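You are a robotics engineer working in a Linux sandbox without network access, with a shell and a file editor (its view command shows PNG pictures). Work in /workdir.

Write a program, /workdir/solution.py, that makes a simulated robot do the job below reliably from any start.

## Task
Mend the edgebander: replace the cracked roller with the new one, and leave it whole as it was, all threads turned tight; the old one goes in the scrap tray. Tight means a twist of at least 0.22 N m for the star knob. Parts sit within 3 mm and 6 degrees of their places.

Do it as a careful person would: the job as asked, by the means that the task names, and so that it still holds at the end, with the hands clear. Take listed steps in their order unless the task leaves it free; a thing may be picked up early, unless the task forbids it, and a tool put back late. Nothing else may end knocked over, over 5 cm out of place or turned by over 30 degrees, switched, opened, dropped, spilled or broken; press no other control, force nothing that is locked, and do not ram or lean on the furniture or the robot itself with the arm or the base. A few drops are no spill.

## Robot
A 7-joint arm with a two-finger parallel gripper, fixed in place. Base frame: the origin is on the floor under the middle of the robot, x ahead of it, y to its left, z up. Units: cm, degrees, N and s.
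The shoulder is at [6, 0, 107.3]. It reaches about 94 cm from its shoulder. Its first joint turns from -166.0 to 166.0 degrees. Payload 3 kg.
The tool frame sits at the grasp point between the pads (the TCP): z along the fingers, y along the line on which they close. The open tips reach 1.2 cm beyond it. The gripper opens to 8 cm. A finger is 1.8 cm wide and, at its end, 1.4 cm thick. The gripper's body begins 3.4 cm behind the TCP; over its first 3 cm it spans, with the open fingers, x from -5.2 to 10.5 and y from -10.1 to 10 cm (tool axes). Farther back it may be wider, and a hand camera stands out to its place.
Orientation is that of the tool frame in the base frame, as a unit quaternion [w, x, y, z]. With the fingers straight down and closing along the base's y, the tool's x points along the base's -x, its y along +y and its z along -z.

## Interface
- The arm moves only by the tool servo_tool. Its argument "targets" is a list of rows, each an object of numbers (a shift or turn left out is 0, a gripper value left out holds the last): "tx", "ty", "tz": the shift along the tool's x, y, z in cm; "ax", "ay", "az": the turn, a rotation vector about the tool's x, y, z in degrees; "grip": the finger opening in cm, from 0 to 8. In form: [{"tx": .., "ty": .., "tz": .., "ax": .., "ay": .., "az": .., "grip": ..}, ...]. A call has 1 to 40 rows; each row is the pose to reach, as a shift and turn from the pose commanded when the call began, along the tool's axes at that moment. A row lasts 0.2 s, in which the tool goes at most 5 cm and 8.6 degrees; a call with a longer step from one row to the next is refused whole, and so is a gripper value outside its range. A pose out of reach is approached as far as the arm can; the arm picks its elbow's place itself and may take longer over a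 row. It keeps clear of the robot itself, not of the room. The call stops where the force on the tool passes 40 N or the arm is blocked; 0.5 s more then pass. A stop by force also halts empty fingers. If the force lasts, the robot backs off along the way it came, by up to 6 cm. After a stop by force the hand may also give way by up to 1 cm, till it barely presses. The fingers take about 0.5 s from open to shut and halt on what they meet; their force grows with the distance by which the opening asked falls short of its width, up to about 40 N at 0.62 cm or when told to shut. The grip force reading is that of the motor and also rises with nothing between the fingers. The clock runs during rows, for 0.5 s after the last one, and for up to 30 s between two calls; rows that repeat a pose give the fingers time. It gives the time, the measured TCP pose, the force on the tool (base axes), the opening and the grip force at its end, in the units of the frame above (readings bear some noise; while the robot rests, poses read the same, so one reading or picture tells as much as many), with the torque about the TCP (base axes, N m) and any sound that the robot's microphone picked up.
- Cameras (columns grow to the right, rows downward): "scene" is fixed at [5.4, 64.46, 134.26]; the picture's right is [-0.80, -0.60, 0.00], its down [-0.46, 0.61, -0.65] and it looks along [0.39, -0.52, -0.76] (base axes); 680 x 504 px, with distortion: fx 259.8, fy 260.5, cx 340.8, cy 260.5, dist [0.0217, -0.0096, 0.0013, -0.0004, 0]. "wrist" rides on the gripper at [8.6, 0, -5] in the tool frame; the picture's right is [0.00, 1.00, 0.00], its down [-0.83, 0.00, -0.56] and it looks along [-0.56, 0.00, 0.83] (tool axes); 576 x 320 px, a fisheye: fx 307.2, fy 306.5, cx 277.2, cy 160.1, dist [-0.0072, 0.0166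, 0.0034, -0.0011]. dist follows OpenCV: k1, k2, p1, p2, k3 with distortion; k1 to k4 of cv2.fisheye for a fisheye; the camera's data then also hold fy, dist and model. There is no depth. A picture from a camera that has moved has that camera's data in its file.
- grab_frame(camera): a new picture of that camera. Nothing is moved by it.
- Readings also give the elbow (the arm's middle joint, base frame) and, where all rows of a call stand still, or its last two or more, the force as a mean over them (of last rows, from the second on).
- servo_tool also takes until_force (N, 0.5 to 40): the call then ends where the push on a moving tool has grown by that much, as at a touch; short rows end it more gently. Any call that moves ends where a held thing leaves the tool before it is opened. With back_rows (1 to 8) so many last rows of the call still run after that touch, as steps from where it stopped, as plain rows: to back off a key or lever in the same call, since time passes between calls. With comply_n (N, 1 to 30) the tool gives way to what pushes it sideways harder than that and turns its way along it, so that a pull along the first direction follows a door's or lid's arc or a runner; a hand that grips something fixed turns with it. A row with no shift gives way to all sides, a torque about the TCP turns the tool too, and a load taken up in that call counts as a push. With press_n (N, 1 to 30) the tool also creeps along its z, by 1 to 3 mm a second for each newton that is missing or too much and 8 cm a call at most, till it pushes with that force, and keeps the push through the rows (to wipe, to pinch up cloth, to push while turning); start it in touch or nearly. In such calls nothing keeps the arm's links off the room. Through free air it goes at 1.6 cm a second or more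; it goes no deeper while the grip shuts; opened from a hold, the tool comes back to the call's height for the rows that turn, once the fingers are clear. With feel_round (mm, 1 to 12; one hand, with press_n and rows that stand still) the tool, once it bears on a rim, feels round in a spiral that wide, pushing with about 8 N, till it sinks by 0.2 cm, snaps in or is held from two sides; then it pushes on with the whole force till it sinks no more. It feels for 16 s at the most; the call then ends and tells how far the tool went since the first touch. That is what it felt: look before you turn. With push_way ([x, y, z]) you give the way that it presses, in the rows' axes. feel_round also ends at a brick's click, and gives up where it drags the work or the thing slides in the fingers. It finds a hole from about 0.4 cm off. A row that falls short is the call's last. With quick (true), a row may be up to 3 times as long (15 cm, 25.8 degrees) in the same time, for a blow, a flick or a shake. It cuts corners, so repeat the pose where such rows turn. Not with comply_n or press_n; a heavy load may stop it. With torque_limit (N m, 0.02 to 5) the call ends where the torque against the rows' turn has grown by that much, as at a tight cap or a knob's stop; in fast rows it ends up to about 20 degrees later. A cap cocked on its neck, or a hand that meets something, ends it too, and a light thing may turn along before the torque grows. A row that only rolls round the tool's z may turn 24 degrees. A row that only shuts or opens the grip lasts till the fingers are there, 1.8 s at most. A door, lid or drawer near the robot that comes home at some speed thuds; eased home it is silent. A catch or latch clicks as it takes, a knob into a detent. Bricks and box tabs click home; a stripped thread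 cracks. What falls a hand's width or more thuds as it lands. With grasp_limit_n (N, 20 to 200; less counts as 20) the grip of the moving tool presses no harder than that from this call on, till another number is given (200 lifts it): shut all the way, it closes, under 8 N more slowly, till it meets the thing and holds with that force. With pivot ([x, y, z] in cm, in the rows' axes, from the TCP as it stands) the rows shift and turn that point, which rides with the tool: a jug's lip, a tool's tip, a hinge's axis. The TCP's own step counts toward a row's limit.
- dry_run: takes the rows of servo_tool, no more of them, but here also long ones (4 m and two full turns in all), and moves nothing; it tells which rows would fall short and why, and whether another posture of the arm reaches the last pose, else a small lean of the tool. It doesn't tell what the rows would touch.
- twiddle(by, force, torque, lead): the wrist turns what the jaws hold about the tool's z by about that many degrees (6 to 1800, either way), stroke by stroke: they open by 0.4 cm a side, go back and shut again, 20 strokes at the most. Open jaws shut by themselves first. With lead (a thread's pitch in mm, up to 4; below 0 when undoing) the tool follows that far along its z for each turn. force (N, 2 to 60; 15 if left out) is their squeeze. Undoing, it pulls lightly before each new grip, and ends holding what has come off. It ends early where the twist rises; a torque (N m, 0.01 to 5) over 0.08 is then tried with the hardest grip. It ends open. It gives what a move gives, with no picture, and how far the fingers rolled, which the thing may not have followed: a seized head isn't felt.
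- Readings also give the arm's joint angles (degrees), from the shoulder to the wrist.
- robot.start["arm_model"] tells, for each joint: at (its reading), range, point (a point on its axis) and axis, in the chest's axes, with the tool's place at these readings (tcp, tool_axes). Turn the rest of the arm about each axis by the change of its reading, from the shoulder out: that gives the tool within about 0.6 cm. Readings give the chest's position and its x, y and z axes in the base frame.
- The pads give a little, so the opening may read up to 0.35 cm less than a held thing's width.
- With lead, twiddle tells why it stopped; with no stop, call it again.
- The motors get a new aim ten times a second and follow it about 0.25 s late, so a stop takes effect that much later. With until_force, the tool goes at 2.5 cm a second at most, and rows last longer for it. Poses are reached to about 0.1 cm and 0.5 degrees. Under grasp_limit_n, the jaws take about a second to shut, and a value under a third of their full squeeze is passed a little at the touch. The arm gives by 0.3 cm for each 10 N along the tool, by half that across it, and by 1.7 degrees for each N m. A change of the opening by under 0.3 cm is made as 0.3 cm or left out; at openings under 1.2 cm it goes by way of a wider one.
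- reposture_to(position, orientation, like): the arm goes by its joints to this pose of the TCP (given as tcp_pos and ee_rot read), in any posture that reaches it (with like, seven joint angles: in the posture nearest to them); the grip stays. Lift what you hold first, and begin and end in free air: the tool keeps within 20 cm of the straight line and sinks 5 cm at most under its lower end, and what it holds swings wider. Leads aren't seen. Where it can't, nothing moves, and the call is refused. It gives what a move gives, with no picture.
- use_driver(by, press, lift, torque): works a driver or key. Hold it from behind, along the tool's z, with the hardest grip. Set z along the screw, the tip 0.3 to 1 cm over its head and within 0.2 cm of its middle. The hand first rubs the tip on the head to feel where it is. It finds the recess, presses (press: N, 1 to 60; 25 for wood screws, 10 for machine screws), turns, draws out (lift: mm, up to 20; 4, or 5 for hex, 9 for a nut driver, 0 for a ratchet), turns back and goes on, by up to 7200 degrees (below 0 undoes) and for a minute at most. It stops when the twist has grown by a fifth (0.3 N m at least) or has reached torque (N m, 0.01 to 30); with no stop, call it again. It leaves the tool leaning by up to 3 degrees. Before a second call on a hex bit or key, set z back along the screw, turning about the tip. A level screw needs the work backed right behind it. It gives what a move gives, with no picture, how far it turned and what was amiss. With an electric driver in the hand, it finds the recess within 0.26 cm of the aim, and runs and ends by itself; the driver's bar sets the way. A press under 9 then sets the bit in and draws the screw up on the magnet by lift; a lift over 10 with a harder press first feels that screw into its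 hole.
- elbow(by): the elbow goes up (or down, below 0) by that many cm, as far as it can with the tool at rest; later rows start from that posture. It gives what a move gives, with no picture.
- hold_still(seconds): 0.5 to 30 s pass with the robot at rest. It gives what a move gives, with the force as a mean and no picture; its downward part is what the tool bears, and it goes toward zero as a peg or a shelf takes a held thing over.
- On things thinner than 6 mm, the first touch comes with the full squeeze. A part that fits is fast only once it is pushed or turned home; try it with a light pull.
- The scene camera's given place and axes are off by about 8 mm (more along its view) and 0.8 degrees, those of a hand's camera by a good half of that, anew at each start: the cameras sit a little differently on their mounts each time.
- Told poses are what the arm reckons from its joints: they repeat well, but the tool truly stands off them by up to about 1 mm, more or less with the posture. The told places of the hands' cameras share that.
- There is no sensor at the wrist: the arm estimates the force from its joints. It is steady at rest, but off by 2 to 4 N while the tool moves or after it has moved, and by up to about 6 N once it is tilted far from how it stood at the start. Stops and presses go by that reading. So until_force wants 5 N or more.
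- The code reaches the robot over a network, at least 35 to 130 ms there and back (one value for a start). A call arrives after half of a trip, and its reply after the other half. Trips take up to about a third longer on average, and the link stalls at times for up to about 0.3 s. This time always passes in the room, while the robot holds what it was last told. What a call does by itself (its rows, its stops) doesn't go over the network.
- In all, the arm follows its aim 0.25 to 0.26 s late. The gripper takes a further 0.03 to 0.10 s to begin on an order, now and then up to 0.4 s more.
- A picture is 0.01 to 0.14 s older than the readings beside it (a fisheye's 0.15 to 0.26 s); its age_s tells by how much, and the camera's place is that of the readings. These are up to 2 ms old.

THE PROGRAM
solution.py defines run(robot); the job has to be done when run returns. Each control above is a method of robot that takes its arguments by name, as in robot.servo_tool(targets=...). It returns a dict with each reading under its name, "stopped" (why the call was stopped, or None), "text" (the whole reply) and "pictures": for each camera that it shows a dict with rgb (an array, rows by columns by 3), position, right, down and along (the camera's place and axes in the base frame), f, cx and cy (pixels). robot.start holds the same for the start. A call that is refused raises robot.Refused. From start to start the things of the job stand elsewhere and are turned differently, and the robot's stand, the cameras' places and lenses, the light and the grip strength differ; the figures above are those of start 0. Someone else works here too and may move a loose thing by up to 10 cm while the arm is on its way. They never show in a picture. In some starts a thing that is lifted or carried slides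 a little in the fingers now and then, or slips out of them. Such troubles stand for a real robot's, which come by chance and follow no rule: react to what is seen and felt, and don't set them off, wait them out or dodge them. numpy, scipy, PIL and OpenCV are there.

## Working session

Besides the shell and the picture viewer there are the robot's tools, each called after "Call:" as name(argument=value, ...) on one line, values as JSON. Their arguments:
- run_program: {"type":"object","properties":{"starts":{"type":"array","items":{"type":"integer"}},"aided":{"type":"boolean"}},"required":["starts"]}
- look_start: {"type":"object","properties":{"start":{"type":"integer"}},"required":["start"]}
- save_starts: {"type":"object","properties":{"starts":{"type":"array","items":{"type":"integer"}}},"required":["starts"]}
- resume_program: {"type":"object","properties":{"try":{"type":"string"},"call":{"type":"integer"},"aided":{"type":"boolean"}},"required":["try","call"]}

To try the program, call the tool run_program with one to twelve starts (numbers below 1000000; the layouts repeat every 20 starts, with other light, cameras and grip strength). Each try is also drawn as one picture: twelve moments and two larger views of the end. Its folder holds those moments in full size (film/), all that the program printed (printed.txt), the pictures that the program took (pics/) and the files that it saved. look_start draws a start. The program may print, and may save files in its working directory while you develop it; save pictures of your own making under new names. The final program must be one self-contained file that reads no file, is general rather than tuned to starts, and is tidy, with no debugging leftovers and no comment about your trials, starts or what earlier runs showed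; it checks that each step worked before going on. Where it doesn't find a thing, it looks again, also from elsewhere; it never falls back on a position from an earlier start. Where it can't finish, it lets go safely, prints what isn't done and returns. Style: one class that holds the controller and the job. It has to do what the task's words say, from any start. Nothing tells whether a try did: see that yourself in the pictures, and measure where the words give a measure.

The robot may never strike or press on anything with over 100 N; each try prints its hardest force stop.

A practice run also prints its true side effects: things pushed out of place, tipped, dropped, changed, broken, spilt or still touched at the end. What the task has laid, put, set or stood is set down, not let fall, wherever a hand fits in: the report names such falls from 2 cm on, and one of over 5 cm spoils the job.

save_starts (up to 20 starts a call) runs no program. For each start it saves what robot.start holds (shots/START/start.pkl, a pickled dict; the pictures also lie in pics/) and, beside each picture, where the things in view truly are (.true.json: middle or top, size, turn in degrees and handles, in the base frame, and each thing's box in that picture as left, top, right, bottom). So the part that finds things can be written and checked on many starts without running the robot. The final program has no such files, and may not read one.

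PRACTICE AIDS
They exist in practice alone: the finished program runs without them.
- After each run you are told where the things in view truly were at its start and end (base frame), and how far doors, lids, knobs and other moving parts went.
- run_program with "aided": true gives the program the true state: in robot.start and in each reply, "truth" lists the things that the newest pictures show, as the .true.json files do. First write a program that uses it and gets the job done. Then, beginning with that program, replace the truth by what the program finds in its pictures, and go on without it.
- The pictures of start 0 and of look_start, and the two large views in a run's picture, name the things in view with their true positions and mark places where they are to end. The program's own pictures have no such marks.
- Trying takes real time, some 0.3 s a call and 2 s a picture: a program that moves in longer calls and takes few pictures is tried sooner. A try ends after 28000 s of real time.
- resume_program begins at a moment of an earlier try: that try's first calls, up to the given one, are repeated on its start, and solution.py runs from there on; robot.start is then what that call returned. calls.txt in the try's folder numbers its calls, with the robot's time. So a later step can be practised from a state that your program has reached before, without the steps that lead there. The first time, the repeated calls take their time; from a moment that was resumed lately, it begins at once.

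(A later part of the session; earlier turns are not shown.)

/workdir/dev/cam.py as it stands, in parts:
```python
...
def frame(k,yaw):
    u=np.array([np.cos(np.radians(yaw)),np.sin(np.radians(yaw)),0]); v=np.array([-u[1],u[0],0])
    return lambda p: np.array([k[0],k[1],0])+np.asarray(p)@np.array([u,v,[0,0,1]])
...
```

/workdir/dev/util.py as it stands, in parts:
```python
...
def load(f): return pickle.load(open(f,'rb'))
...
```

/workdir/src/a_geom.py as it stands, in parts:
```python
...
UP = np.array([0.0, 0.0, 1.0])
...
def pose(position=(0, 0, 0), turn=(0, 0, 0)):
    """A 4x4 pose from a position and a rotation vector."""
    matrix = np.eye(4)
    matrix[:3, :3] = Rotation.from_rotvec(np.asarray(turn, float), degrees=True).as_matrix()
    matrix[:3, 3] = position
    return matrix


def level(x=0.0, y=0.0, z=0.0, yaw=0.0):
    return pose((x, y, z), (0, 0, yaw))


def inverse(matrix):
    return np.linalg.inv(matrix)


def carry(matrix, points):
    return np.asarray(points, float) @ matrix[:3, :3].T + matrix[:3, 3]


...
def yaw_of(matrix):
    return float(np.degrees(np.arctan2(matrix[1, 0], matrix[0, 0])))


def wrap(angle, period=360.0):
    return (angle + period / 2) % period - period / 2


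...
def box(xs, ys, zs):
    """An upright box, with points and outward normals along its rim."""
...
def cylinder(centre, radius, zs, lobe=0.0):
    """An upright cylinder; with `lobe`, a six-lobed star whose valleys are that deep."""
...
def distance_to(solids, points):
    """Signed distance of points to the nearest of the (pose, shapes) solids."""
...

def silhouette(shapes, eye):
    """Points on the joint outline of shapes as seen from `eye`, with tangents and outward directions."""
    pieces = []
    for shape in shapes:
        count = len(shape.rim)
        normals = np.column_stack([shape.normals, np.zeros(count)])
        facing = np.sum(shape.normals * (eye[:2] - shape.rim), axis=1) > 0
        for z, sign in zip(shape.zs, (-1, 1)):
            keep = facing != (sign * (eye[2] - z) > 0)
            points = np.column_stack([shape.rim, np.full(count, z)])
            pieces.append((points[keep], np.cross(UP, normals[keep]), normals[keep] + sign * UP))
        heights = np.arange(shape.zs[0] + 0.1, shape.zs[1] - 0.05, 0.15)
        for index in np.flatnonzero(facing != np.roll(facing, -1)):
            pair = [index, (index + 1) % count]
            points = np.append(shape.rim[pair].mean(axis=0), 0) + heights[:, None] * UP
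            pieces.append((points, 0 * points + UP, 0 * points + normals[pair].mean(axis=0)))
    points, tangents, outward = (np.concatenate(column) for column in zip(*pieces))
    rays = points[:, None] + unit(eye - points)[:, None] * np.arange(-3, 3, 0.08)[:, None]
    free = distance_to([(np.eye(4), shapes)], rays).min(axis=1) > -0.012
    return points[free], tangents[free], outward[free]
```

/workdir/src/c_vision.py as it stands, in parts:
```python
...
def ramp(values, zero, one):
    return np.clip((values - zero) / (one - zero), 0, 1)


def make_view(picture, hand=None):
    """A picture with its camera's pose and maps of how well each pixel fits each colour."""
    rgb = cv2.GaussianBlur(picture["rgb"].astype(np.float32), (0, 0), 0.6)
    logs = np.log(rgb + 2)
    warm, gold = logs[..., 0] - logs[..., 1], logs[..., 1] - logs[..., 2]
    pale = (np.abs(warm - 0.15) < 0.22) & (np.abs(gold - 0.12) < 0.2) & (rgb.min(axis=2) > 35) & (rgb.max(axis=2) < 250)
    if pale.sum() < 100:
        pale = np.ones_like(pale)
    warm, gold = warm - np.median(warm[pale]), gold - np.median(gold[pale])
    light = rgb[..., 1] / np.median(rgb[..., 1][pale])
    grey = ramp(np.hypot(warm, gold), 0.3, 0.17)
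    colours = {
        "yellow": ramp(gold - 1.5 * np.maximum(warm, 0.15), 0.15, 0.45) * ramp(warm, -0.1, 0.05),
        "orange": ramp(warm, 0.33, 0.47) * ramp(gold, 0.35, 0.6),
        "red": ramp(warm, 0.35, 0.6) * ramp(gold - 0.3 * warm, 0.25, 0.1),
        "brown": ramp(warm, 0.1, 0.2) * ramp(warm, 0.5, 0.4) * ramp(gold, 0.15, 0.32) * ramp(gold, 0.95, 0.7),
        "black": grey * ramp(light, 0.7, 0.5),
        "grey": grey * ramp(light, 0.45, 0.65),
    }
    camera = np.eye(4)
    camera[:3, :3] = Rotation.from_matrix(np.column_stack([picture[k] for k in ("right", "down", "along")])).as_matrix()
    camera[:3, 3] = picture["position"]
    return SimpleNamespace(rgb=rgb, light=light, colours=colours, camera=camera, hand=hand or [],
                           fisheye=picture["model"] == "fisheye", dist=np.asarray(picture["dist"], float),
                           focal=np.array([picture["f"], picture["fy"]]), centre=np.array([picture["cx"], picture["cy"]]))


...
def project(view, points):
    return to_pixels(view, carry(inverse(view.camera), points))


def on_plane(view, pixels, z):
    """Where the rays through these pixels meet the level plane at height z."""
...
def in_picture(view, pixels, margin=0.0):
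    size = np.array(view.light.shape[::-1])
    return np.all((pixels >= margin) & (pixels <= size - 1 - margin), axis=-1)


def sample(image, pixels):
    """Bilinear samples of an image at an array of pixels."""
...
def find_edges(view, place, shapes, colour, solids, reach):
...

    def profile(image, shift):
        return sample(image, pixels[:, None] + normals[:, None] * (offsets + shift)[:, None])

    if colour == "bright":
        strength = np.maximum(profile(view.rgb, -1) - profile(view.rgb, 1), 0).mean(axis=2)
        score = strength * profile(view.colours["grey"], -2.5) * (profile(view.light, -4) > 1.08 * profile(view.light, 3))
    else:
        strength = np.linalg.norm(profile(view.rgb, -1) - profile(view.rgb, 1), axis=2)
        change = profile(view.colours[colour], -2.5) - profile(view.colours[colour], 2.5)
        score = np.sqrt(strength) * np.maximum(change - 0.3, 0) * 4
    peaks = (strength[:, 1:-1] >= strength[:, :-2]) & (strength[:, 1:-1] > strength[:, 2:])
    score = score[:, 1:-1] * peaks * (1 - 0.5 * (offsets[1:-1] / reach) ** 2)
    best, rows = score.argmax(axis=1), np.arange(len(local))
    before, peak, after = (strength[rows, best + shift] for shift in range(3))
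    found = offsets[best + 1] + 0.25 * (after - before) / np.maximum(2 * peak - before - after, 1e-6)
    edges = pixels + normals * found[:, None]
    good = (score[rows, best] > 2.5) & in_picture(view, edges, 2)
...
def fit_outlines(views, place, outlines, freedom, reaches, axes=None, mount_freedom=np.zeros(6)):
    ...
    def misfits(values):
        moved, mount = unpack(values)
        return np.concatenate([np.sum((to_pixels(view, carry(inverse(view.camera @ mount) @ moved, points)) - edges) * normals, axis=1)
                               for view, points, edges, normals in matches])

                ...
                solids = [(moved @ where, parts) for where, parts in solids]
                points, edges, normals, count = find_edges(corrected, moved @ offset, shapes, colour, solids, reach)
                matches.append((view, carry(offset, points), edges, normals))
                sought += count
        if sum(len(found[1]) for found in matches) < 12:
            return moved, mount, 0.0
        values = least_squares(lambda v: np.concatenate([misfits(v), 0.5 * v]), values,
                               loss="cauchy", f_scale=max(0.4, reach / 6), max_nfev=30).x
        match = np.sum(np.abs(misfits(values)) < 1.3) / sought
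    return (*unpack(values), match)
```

View /workdir/pics/a.png

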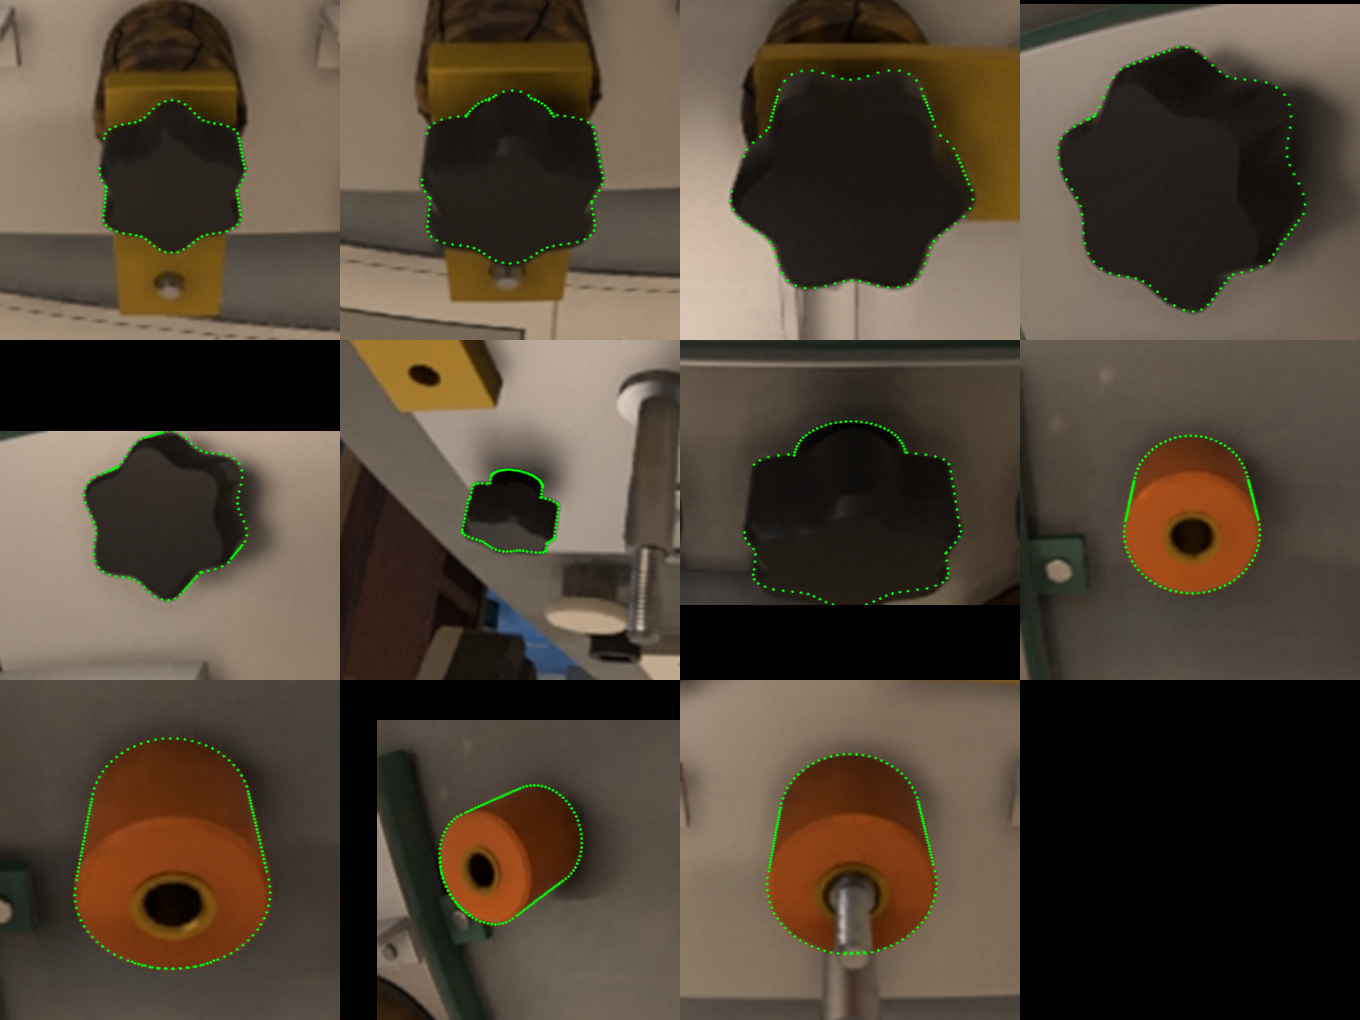

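```bash
cd /workdir; df -h . | tail -1; cat > src/b_model.py <<'EOF'
# ---------------------------------------------------------------- the things of the job

# The machine's frame: origin on the plate's top at the spindle, x towards the rear post.
USUAL_BENCH_HEIGHT = 74.0
BENCH_Z = -2.4
STUD_TOP = 6.8
THREAD_PITCH_MM = 1.25
TIGHT_NM = 0.33
BENCH = box((-60, 60), (-100, 100), (BENCH_Z - 9, BENCH_Z))
BASE = box((-8.6, 8.4), (-12.0, 18.0), (BENCH_Z, -0.02))
PLATE = box((-8.3, 8.1), (-11.7, 17.7), (-0.01, 0.0))
COIL = [cylinder((5.5, 12.3), 4.4, (0.5, 2.9)), cylinder((5.5, 12.3), 5.1, (0.0, 0.5))]
FITTINGS = COIL + [
    cylinder((5.5, 12.3), 0.7, (0.0, 3.6)),                                                 # coil's axle
    box((-1.3, 1.1), (-14.2, 20.2), (BENCH_Z, -1.4)),                                       # lugs
    box((-2.0, -1.6), (5.0, 18.0), (0.0, 2.6)), box((-2.0, 0.3), (5.0, 18.0), (0.0, 0.6)),  # fences
    box((-2.0, -1.6), (-12.0, -5.0), (0.0, 2.6)), box((-2.0, 0.3), (-12.0, -5.0), (0.0, 0.6)),
    cylinder((5.0, 0.0), 0.9, (0.0, 4.7)), cylinder((5.0, 0.0), 0.4, (4.7, 6.2)),           # rear post
    cylinder((0.0, 0.0), 0.6, (0.0, 4.7)), cylinder((0.0, 0.0), 0.4, (4.7, STUD_TOP)),      # spindle
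]
TRAY_FLOOR = -1.0
TRAY_WALLS = [box((-6.5, 6.5), (-5.0, 5.0), (-1.4, TRAY_FLOOR)),
              box((-6.5, -6.1), (-5.0, 5.0), (-1.4, 1.4)), box((6.1, 6.5), (-5.0, 5.0), (-1.4, 1.4)),
              box((-6.5, 6.5), (-5.0, -4.6), (-1.4, 1.4)), box((-6.5, 6.5), (4.6, 5.0), (-1.4, 1.4))]

# Per thing: `rests` are its ways of lying (turn from upright, height of its middle, period of
# its yaw), `period` is its symmetry about its own z, `grip` the TCP's height over its middle,
# `widths` what the opening may read when it is held and `seat` its place on the machine.
ROLLER = dict(shapes=[cylinder((0, 0), 2.1, (-1.87, 1.87)), cylinder((0, 0), 1.87, (-2.1, 2.1))],
              rests=[((0, 0, 0), 2.1, 0), ((0, 90, 0), 2.1, 180)], period=0, half=2.1,
              grip=1.45, widths=(3.8, 4.5), seat=level(0, 0, 2.5))
THINGS = {
    "new roller": SimpleNamespace(colour="orange", **ROLLER),
    "cracked roller": SimpleNamespace(colour="brown", **ROLLER),
    "bridge bar": SimpleNamespace(
        colour="yellow", shapes=[box((-4.1, 4.1), (-1.6, 1.6), (-0.5, 0.5))],
        rests=[((0, 0, 0), 0.5, 180), ((90, 0, 0), 1.6, 180)], period=180, half=0.5,
        grip=0.95, widths=(2.8, 3.4), seat=level(2.5, 0, 5.2)),
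    "star knob": SimpleNamespace(
        colour="black", shapes=[cylinder((0, 0), 1.8, (-0.26, 0.95), lobe=0.34), cylinder((0, 0), 1.0, (-1.15, -0.26))],
        rests=[((0, 0, 0), 1.15, 60), ((0, 180, 0), 1.15, 60), ((0, 90, 0), 1.56, 360)], period=60, half=1.15,
        grip=0.85, widths=(2.7, 3.7), seat=level(0, 0, 6.85)),
    "scrap tray": SimpleNamespace(
        colour="red", shapes=[box((-6.45, 6.45), (-4.95, 4.95), (-1.4, 1.4))],
        rests=[((0, 0, 0), 1.4, 180)], period=180, half=1.4),
}

TIP = 1.2
DOWN = pose(turn=(0, 180, 0))
PALM = [box((-5.2, 3.6), (-10.3, 10.3), (-12.0, -3.3)), box((3.6, 10.7), (-2.5, 2.5), (-9.0, -3.2))]


def fingers(opening):
    """The two fingers in the tool's frame."""
    inner = opening / 2
    return [box((-half, half), sorted((side * inner, side * (inner + thick))), zs)
            for side in (-1, 1)
            for half, thick, zs in ((0.9, 1.45, (-0.3, TIP)), (1.05, 2.0, (-1.6, -0.3)), (1.1, 2.7, (-3.4, -1.6)))]


def raised(place, height):
    return pose(height * UP) @ place


def tilt_of(place):
    return float(np.degrees(np.arccos(np.clip(place[2, 2], -1, 1))))


EOF
python3 - <<'EOF'
p='/workdir/src/a_geom.py'; s=open(p).read()
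s=s.replace('''def silhouette(shapes, eye):''','''def rim_points(shapes):
    return np.vstack([np.column_stack([shape.rim[::2], np.full(len(shape.rim[::2]), z)])
                      for shape in shapes for z in shape.zs])


def clearance(place, shapes, solids):
    """The least gap between placed shapes and the solids; below 0 where they overlap."""
    theirs = np.vstack([carry(where, rim_points(parts)) for where, parts in solids])
    return min(distance_to(solids, carry(place, rim_points(shapes))).min(), distance_to([(place, shapes)], theirs).min())


def silhouette(shapes, eye):''')
open(p,'w').write(s)
p='/workdir/src/c_vision.py'; s=open(p).read()
s=s.replace('''        "brown": ramp(warm, 0.1, 0.2) * ramp(warm, 0.5, 0.4) * ramp(gold, 0.15, 0.32) * ramp(gold, 0.95, 0.7),
        "black": grey * ramp(light, 0.7, 0.5),
''','''        "brown": ramp(warm + gold, 0.15, 0.35) * ramp(warm - gold, 0.35, 0.15) * ramp(warm, 0.55, 0.45) * ramp(gold, 1.1, 0.9),
        "black": ramp(np.hypot(warm, gold), 0.45, 0.3) * ramp(light, 0.85, 0.25),
''')
s=s.replace('''    else:
        strength = np.linalg.norm(''','''    elif colour == "black":
        strength = np.maximum(profile(view.rgb, 1) - profile(view.rgb, -1), 0).max(axis=2)
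        ratio = profile(view.rgb, -2.5).sum(axis=2) / (profile(view.rgb, 2.5).sum(axis=2) + 1)
        score = 4 * np.sqrt(strength) * ramp(ratio, 0.9, 0.55) * ramp(profile(view.colours[colour], -2.5), 0.1, 0.6)
    else:
        strength = np.linalg.norm(''')
s=s.replace("profile(view.colours[colour], -2.5) - profile(view.colours[colour], 2.5)","profile(view.colours[colour], -2.5) - profile(view.colours[colour], 2.5)")
s=s.replace("        match = np.sum(np.abs(misfits(values)) < 1.3) / sought","        match = np.sum(np.abs(misfits(values)) < 1.5) / sought")
s+='''def cover(view, solids):
    """The pixels that the solids cover."""
    mask = np.zeros(view.light.shape, np.uint8)
    for place, shapes in solids:
        for shape in shapes:
            pixels = np.clip(project(view, carry(place, rim_points([shape]))), -2000, 2000)
            cv2.fillConvexPoly(mask, cv2.convexHull(np.round(pixels * 4).astype(np.int32)), 1, shift=2)
    return mask > 0


def blobs(mask, least):
    """The connected patches of a mask as (patch, middle), largest first."""
    count, labels, stats, middles = cv2.connectedComponentsWithStats(mask.astype(np.uint8))
    order = sorted(range(1, count), key=lambda i: -stats[i, cv2.CC_STAT_AREA])
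    return [(labels == i, middles[i]) for i in order[:25] if stats[i, cv2.CC_STAT_AREA] >= least]


def spot_machine(view, plate_z):
    """The machine's rough pose, from the colours of bar, knob, coil and plate, and a score up to 1."""
    ring = np.array([(np.cos(a), np.sin(a), 0) for a in np.arange(8) * np.pi / 4])
    marks = [("yellow", [(x, y, 5.7) for x in (3.2, 4, 6) for y in (-1, 1)]),
             ("black", ring + (0, 0, 7.6)),
             ("brown", ring * 3 + (5.5, 12.3, 2.9))]
    inside = np.array([(-7, y, 0) for y in range(-10, 17, 4)] + [(x, -10, 0) for x in (-4, 3, 6.5)], float)
    outside = np.array([(-11, y, BENCH_Z) for y in range(-10, 17, 4)] + [(x, -15, BENCH_Z) for x in (-4, 3, 6.5)], float)
    best = (0.0, None)
    for _, middle in blobs(view.colours["yellow"] > 0.5, 5):
        seed = on_plane(view, middle, plate_z + 5.5)[0]
        if np.linalg.norm(seed[:2]) > 110:
            continue
        places = np.array([level(seed[0], seed[1], plate_z, yaw) @ level(-back, side)
                           for yaw in range(0, 360, 3) for back in (2.5, 3.3, 4.1, 4.9) for side in (-0.7, 0, 0.7)])

        def look_up(image, points):
            pixels = project(view, np.einsum("nij,mj->nmi", places[:, :3, :3], np.array(points, float)) + places[:, None, :3, 3])
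            return sample(image, pixels), in_picture(view, pixels)

        shares = [np.where(seen, value, 0.3).mean(axis=1) for value, seen in (look_up(view.colours[c], p) for c, p in marks)]
        (plate, seen), (bench, also_seen) = look_up(view.light, inside), look_up(view.light, outside)
        contrast = ramp(plate / (bench + 0.01), 1.0, 1.2) * look_up(view.colours["grey"], inside)[0]
        shares.append(np.where(seen & also_seen, contrast, 0.3).mean(axis=1))
        scores = np.prod(shares, axis=0) ** 0.25
        if scores.max() > best[0]:
            best = (float(scores.max()), places[scores.argmax()])
    return best


def guesses(view, thing, supports, hidden):
    """Poses at which a thing would cover a patch of its colour, as (overlap, pose), best first.

    `supports` lists (height, test of a point) for the surfaces that it may lie on.
    """
    found = []
    for threshold in (0.3, 0.55, 0.8) if thing.colour == "black" else (0.5,):
        mask = ((view.colours[thing.colour] > threshold) & ~hidden).astype(np.uint8)
        mask = cv2.morphologyEx(cv2.morphologyEx(mask, cv2.MORPH_CLOSE, np.ones((3, 3))), cv2.MORPH_OPEN, np.ones((3, 3)))
        for patch, middle in blobs(mask, 30):
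            contour = max(cv2.findContours(patch.astype(np.uint8), cv2.RETR_EXTERNAL, cv2.CHAIN_APPROX_SIMPLE)[0], key=len)
            patch = cv2.fillConvexPoly(np.zeros_like(mask), cv2.convexHull(contour), 1) > 0
            middle = np.argwhere(patch).mean(axis=0)[::-1]
            for floor, bears in supports:
                for turn, height, period in thing.rests:
                    centre = on_plane(view, middle, floor + height)[0]
                    if not bears(centre):
                        continue
                    tried = []
                    for yaw in np.arange(0, max(period, 1), 20 if period > 180 else 10):
                        place = level(*centre, yaw) @ pose(turn=turn)
                        covered = cover(view, [(place, thing.shapes)]) & ~hidden
                        if not 0.4 < patch.sum() / (covered.sum() + 1) < 1.8:
                            break
                        shift = centre - on_plane(view, np.argwhere(covered).mean(axis=0)[::-1], floor + height)[0]
                        place = pose(shift) @ place
                        covered = cover(view, [(place, thing.shapes)]) & ~hidden
                        tried.append((np.sum(covered & patch) / np.sum(covered | patch), place))
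                    if tried:
                        found.append(max(tried, key=lambda guess: guess[0]))
    return sorted(found, key=lambda guess: -guess[0])


'''
open(p,'w').write(s)
EOF
cat src/a_geom.py src/b_model.py src/c_vision.py > dev/lib.py; cd dev; cat > t4.py <<'EOF'
from util import *
import json,time
np.set_printoptions(precision=1,suppress=True,linewidth=170)
for i in range(20):
    s=load(f'../shots/{i}/start.pkl')
    t={x['name']:x for c in ('wrist','scene') for x in json.load(open(f'../shots/{i}/pics/000_{c}.true.json'))['things']}
    M=level(*t['star knob']['centre'][:2],76.4,t['star knob']['yaw']+90)
    out=f'{i:2d} '
    for c in ('scene','wrist'):
        t0=time.time(); v=make_view(s['pictures'][c]); sc,P=spot_machine(v,76.4)
        out+=f'| {sc:.2f} '+(f'{(inverse(M)@P)[:2,3]} {wrap(yaw_of(P)-yaw_of(M)):.0f} ' if P is not None else '')
        for n,k in (('new roller','roller'),('scrap tray','scrap')):
            g=guesses(v,THINGS[n],[(74,lambda p:np.linalg.norm(p[:2])<100)],np.zeros(v.light.shape,bool))
            tr=np.array(t[k].get('centre',t[k].get('top')))
            out+=(f'{k[0]}:{g[0][0]:.2f},{np.linalg.norm(g[0][1][:2,3]-tr[:2]):.1f} ' if g else '- ')
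        out+=f'{time.time()-t0:.1f}s '
    print(out, carry(inverse(M),t['roller']['centre'])[:2], carry(inverse(M),t['scrap']['top'])[:2])
EOF
python3 t4.py
```

```text
/dev/vda        252G  1.8G   80G   3% /
 0 | 0.96 [-1.5  0.6] 3 r:0.75,1.4 s:0.94,1.4 0.6s | 0.81 [0.1 0.7] 0 - - 0.2s  [-8.4 25.4] [ 2.3 27.2]
 1 | 0.95 [ 1.3 -0. ] 0 r:0.73,1.6 s:0.93,1.9 0.7s | 0.73 [-0.9  0.7] 0 - - 0.4s  [-9.5 22.4] [ 0.3 40. ]
 2 | 0.93 [-0.6  1.1] 3 r:0.80,0.6 s:0.93,0.8 0.9s | 0.93 [-0.1  0.9] -3 - - 0.7s  [-3.5 24.3] [ 0.4 40. ]
 3 | 0.84 [1.1 1. ] 0 r:0.73,1.0 s:0.90,0.8 0.4s | 0.90 [-1.7  0.7] 3 r:0.82,1.0 s:0.93,1.0 0.4s  [-12.7  21.3] [-4.5 32.1]
 4 | 0.68 [-4.8  2.6] -9 r:0.77,3.3 s:0.88,2.9 0.4s | 0.79 [-0.8 -0.3] -6 r:0.87,0.6 s:0.92,0.4 0.5s  [ 4.5 23.1] [ 0.4 40. ]
 5 | 0.94 [-1.2 -0.2] 3 r:0.74,1.1 s:0.93,1.2 0.5s | 0.70 [-2.2 -0.6] -3 r:0.69,0.9 - 0.4s  [-8.3 22. ] [-7.6 34.6]
 6 | 0.86 [-0.2 -0.5] 0 - s:0.93,0.3 0.5s | 0.91 [-0.1  0.5] -3 r:0.81,0.5 s:0.91,0.5 0.4s  [-0.7 26.2] [ 0.4 40. ]
 7 | 0.88 [ 0.1 -0.7] -9 r:0.74,1.3 s:0.82,1.8 0.4s | 0.96 [0.3 0.8] 0 - - 0.2s  [-2.7 25.3] [ 0.4 40. ]
 8 | 0.88 [-1.  -0.2] 0 r:0.90,1.6 s:0.84,1.2 0.8s | 0.91 [-0.3 -0.2] 3 r:0.84,0.3 s:0.88,0.5 0.6s  [-3.4 28.1] [ 0.4 40. ]
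 9 | 0.98 [ 0.  -2.7] 3 r:0.71,2.7 s:0.93,2.5 0.3s | 0.88 [-0.7  0.6] -3 r:0.63,0.5 - 0.5s  [ 5.8 24.3] [ 0.4 40.1]
10 | 0.93 [-0.6 -0.6] 3 r:0.75,1.1 s:0.92,1.1 0.4s | 0.81 [-1.1  0.3] -3 r:0.90,1.1 - 0.5s  [12.4 20.9] [ 0.4 40. ]
11 | 0.93 [ 0.2 -1.7] 0 r:0.71,1.7 s:0.92,1.8 0.6s | 0.87 [-0.1  0.2] -3 - - 0.7s  [-9.1 36.2] [ 0.4 40. ]
12 | 0.85 [-0.1  0.9] -3 r:0.73,0.4 s:0.93,0.4 0.4s | 0.89 [-1.9  1.9] 0 r:0.82,0.6 s:0.87,0.8 0.5s  [-9.9 30.7] [ 5.  29.9]
13 | 0.91 [-0.1  1.5] 0 r:0.57,1.4 s:0.93,1.4 0.7s | 0.77 [ 0.1 -0. ] 0 - - 0.5s  [-11.7  24.9] [ 0.4 40. ]
14 | 0.94 [-1.   0.9] -3 r:0.78,1.0 s:0.92,1.1 0.6s | 0.45 [35.9  2.6] -126 r:0.80,0.3 s:0.91,0.4 0.5s  [ 2.6 25.4] [ 0.4 40. ]
15 | 0.91 [-0.   1.6] 6 r:0.80,1.8 s:0.96,1.8 0.5s | 0.95 [0.2 0.7] 0 - s:0.94,0.7 0.4s  [-11.   29.3] [ 2.4 26. ]
16 | 0.84 [-0.4  1.1] 0 r:0.72,0.9 s:0.93,1.4 0.5s | 0.94 [-0.5  0.1] 3 r:0.80,0.6 s:0.82,1.7 0.5s  [-11.    9.3] [-0.3 35.9]
17 | 0.85 [1.  0.3] -3 r:0.80,2.5 s:0.85,3.9 0.3s | 0.91 [-0.1 -0. ] 0 - - 0.6s  [-10.3  25.4] [ 0.4 40. ]
18 | 0.80 [-0.8  0.7] -6 r:0.81,0.5 s:0.84,1.4 0.7s | 0.96 [-0.1  0.8] -3 r:0.86,0.2 - 0.8s  [-11.5   7.8] [ 0.4 40.1]
19 | 0.89 [-0.5  1. ] -3 r:0.77,1.4 s:0.95,1.2 0.3s | 0.88 [ 0.1 -0.1] 3 r:0.91,0.4 s:0.95,0.5 0.5s  [-10.4  21.1] [ 2.4 27.4]
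```

```bash
cd /workdir && cat src/a_geom.py src/b_model.py
```

```text
"""Mend the edgebander: swap its cracked roller for the new one.

The star knob and the bridge bar come off and are parked, the cracked roller goes into
the scrap tray, and new roller, bar and knob go on in the leaflet's order. Things are
found by fitting their outlines to the pictures. Units: cm, degrees, N and s.
"""
from types import SimpleNamespace

import cv2
import numpy as np
from scipy.optimize import least_squares
from scipy.spatial.transform import Rotation

UP = np.array([0.0, 0.0, 1.0])


# ---------------------------------------------------------------- poses and shapes

def pose(position=(0, 0, 0), turn=(0, 0, 0)):
    """A 4x4 pose from a position and a rotation vector."""
    matrix = np.eye(4)
    matrix[:3, :3] = Rotation.from_rotvec(np.asarray(turn, float), degrees=True).as_matrix()
    matrix[:3, 3] = position
    return matrix


def level(x=0.0, y=0.0, z=0.0, yaw=0.0):
    return pose((x, y, z), (0, 0, yaw))


def inverse(matrix):
    return np.linalg.inv(matrix)


def carry(matrix, points):
    return np.asarray(points, float) @ matrix[:3, :3].T + matrix[:3, 3]


def turn_of(matrix):
    return Rotation.from_matrix(matrix[:3, :3]).as_rotvec(degrees=True)


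def yaw_of(matrix):
    return float(np.degrees(np.arctan2(matrix[1, 0], matrix[0, 0])))


def wrap(angle, period=360.0):
    return (angle + period / 2) % period - period / 2


def unit(vectors):
    return vectors / (np.linalg.norm(vectors, axis=-1, keepdims=True) + 1e-9)


def box(xs, ys, zs):
    """An upright box, with points and outward normals along its rim."""
    corners = np.array([(xs[0], ys[0]), (xs[1], ys[0]), (xs[1], ys[1]), (xs[0], ys[1])], float)
    rim, normals = [], []
    for start, end in zip(corners, np.roll(corners, -1, axis=0)):
        count = int(np.clip(np.linalg.norm(end - start) / 0.15, 2, 60))
        rim.extend(np.linspace(start, end, count))
        normals.extend([unit(end - start)[::-1] * (1, -1)] * count)
    return SimpleNamespace(rim=np.array(rim), normals=np.array(normals), zs=zs,
                           centre=corners.mean(axis=0), half=np.ptp(corners, axis=0) / 2, radius=0.0, lobe=0.0)


def cylinder(centre, radius, zs, lobe=0.0):
    """An upright cylinder; with `lobe`, a six-lobed star whose valleys are that deep."""
    angles = np.linspace(0, 2 * np.pi, 72, endpoint=False)
    radii = radius - lobe * (1 - np.cos(6 * angles)) / 2
    rim = np.column_stack([np.cos(angles), np.sin(angles)]) * radii[:, None] + centre
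    normals = unit(np.roll(rim, -1, axis=0) - np.roll(rim, 1, axis=0))[:, ::-1] * (1, -1)
    return SimpleNamespace(rim=rim, normals=normals, zs=zs,
                           centre=np.array(centre, float), half=np.zeros(2), radius=radius, lobe=lobe)


def distance_to(solids, points):
    """Signed distance of points to the nearest of the (pose, shapes) solids."""
    nearest = np.full(np.shape(points)[:-1], np.inf)
    for place, shapes in solids:
        local = carry(inverse(place), points)
        for shape in shapes:
            flat = np.abs(local[..., :2] - shape.centre) - shape.half
            side = np.linalg.norm(np.maximum(flat, 0), axis=-1) + np.minimum(flat.max(axis=-1), 0) - shape.radius
            if shape.lobe:
                side += shape.lobe * (1 - np.cos(6 * np.arctan2(flat[..., 1], flat[..., 0]))) / 2
            height = np.maximum(shape.zs[0] - local[..., 2], local[..., 2] - shape.zs[1])
            gap = np.hypot(np.maximum(side, 0), np.maximum(height, 0)) + np.minimum(np.maximum(side, height), 0)
            nearest = np.minimum(nearest, gap)
    return nearest


def rim_points(shapes):
    return np.vstack([np.column_stack([shape.rim[::2], np.full(len(shape.rim[::2]), z)])
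                      for shape in shapes for z in shape.zs])


def clearance(place, shapes, solids):
    """The least gap between placed shapes and the solids; below 0 where they overlap."""
    theirs = np.vstack([carry(where, rim_points(parts)) for where, parts in solids])
    return min(distance_to(solids, carry(place, rim_points(shapes))).min(), distance_to([(place, shapes)], theirs).min())


def silhouette(shapes, eye):
    """Points on the joint outline of shapes as seen from `eye`, with tangents and outward directions."""
    pieces = []
    for shape in shapes:
        count = len(shape.rim)
        normals = np.column_stack([shape.normals, np.zeros(count)])
        facing = np.sum(shape.normals * (eye[:2] - shape.rim), axis=1) > 0
        for z, sign in zip(shape.zs, (-1, 1)):
            keep = facing != (sign * (eye[2] - z) > 0)
            points = np.column_stack([shape.rim, np.full(count, z)])
            pieces.append((points[keep], np.cross(UP, normals[keep]), normals[keep] + sign * UP))
        heights = np.arange(shape.zs[0] + 0.1, shape.zs[1] - 0.05, 0.15)
        for index in np.flatnonzero(facing != np.roll(facing, -1)):
            pair = [index, (index + 1) % count]
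            points = np.append(shape.rim[pair].mean(axis=0), 0) + heights[:, None] * UP
            pieces.append((points, 0 * points + UP, 0 * points + normals[pair].mean(axis=0)))
    points, tangents, outward = (np.concatenate(column) for column in zip(*pieces))
    rays = points[:, None] + unit(eye - points)[:, None] * np.arange(-3, 3, 0.08)[:, None]
    free = distance_to([(np.eye(4), shapes)], rays).min(axis=1) > -0.012
    return points[free], tangents[free], outward[free]


# ---------------------------------------------------------------- the things of the job

# The machine's frame: origin on the plate's top at the spindle, x towards the rear post.
USUAL_BENCH_HEIGHT = 74.0
BENCH_Z = -2.4
STUD_TOP = 6.8
THREAD_PITCH_MM = 1.25
TIGHT_NM = 0.33
BENCH = box((-60, 60), (-100, 100), (BENCH_Z - 9, BENCH_Z))
BASE = box((-8.6, 8.4), (-12.0, 18.0), (BENCH_Z, -0.02))
PLATE = box((-8.3, 8.1), (-11.7, 17.7), (-0.01, 0.0))
COIL = [cylinder((5.5, 12.3), 4.4, (0.5, 2.9)), cylinder((5.5, 12.3), 5.1, (0.0, 0.5))]
FITTINGS = COIL + [
    cylinder((5.5, 12.3), 0.7, (0.0, 3.6)),                                                 # coil's axle
    box((-1.3, 1.1), (-14.2, 20.2), (BENCH_Z, -1.4)),                                       # lugs
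    box((-2.0, -1.6), (5.0, 18.0), (0.0, 2.6)), box((-2.0, 0.3), (5.0, 18.0), (0.0, 0.6)),  # fences
    box((-2.0, -1.6), (-12.0, -5.0), (0.0, 2.6)), box((-2.0, 0.3), (-12.0, -5.0), (0.0, 0.6)),
    cylinder((5.0, 0.0), 0.9, (0.0, 4.7)), cylinder((5.0, 0.0), 0.4, (4.7, 6.2)),           # rear post
    cylinder((0.0, 0.0), 0.6, (0.0, 4.7)), cylinder((0.0, 0.0), 0.4, (4.7, STUD_TOP)),      # spindle
]
TRAY_FLOOR = -1.0
TRAY_WALLS = [box((-6.5, 6.5), (-5.0, 5.0), (-1.4, TRAY_FLOOR)),
              box((-6.5, -6.1), (-5.0, 5.0), (-1.4, 1.4)), box((6.1, 6.5), (-5.0, 5.0), (-1.4, 1.4)),
              box((-6.5, 6.5), (-5.0, -4.6), (-1.4, 1.4)), box((-6.5, 6.5), (4.6, 5.0), (-1.4, 1.4))]

# Per thing: `rests` are its ways of lying (turn from upright, height of its middle, period of
# its yaw), `period` is its symmetry about its own z, `grip` the TCP's height over its middle,
# `widths` what the opening may read when it is held and `seat` its place on the machine.
ROLLER = dict(shapes=[cylinder((0, 0), 2.1, (-1.87, 1.87)), cylinder((0, 0), 1.87, (-2.1, 2.1))],
              rests=[((0, 0, 0), 2.1, 0), ((0, 90, 0), 2.1, 180)], period=0, half=2.1,
              grip=1.45, widths=(3.8, 4.5), seat=level(0, 0, 2.5))
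THINGS = {
    "new roller": SimpleNamespace(colour="orange", **ROLLER),
    "cracked roller": SimpleNamespace(colour="brown", **ROLLER),
    "bridge bar": SimpleNamespace(
        colour="yellow", shapes=[box((-4.1, 4.1), (-1.6, 1.6), (-0.5, 0.5))],
        rests=[((0, 0, 0), 0.5, 180), ((90, 0, 0), 1.6, 180)], period=180, half=0.5,
        grip=0.95, widths=(2.8, 3.4), seat=level(2.5, 0, 5.2)),
    "star knob": SimpleNamespace(
        colour="black", shapes=[cylinder((0, 0), 1.8, (-0.26, 0.95), lobe=0.34), cylinder((0, 0), 1.0, (-1.15, -0.26))],
        rests=[((0, 0, 0), 1.15, 60), ((0, 180, 0), 1.15, 60), ((0, 90, 0), 1.56, 360)], period=60, half=1.15,
        grip=0.85, widths=(2.7, 3.7), seat=level(0, 0, 6.85)),
    "scrap tray": SimpleNamespace(
        colour="red", shapes=[box((-6.45, 6.45), (-4.95, 4.95), (-1.4, 1.4))],
        rests=[((0, 0, 0), 1.4, 180)], period=180, half=1.4),
}

TIP = 1.2
DOWN = pose(turn=(0, 180, 0))
PALM = [box((-5.2, 3.6), (-10.3, 10.3), (-12.0, -3.3)), box((3.6, 10.7), (-2.5, 2.5), (-9.0, -3.2))]


def fingers(opening):
    """The two fingers in the tool's frame."""
    inner = opening / 2
    return [box((-half, half), sorted((side * inner, side * (inner + thick))), zs)
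            for side in (-1, 1)
            for half, thick, zs in ((0.9, 1.45, (-0.3, TIP)), (1.05, 2.0, (-1.6, -0.3)), (1.1, 2.7, (-3.4, -1.6)))]


def raised(place, height):
    return pose(height * UP) @ place


def tilt_of(place):
    return float(np.degrees(np.arccos(np.clip(place[2, 2], -1, 1))))
```

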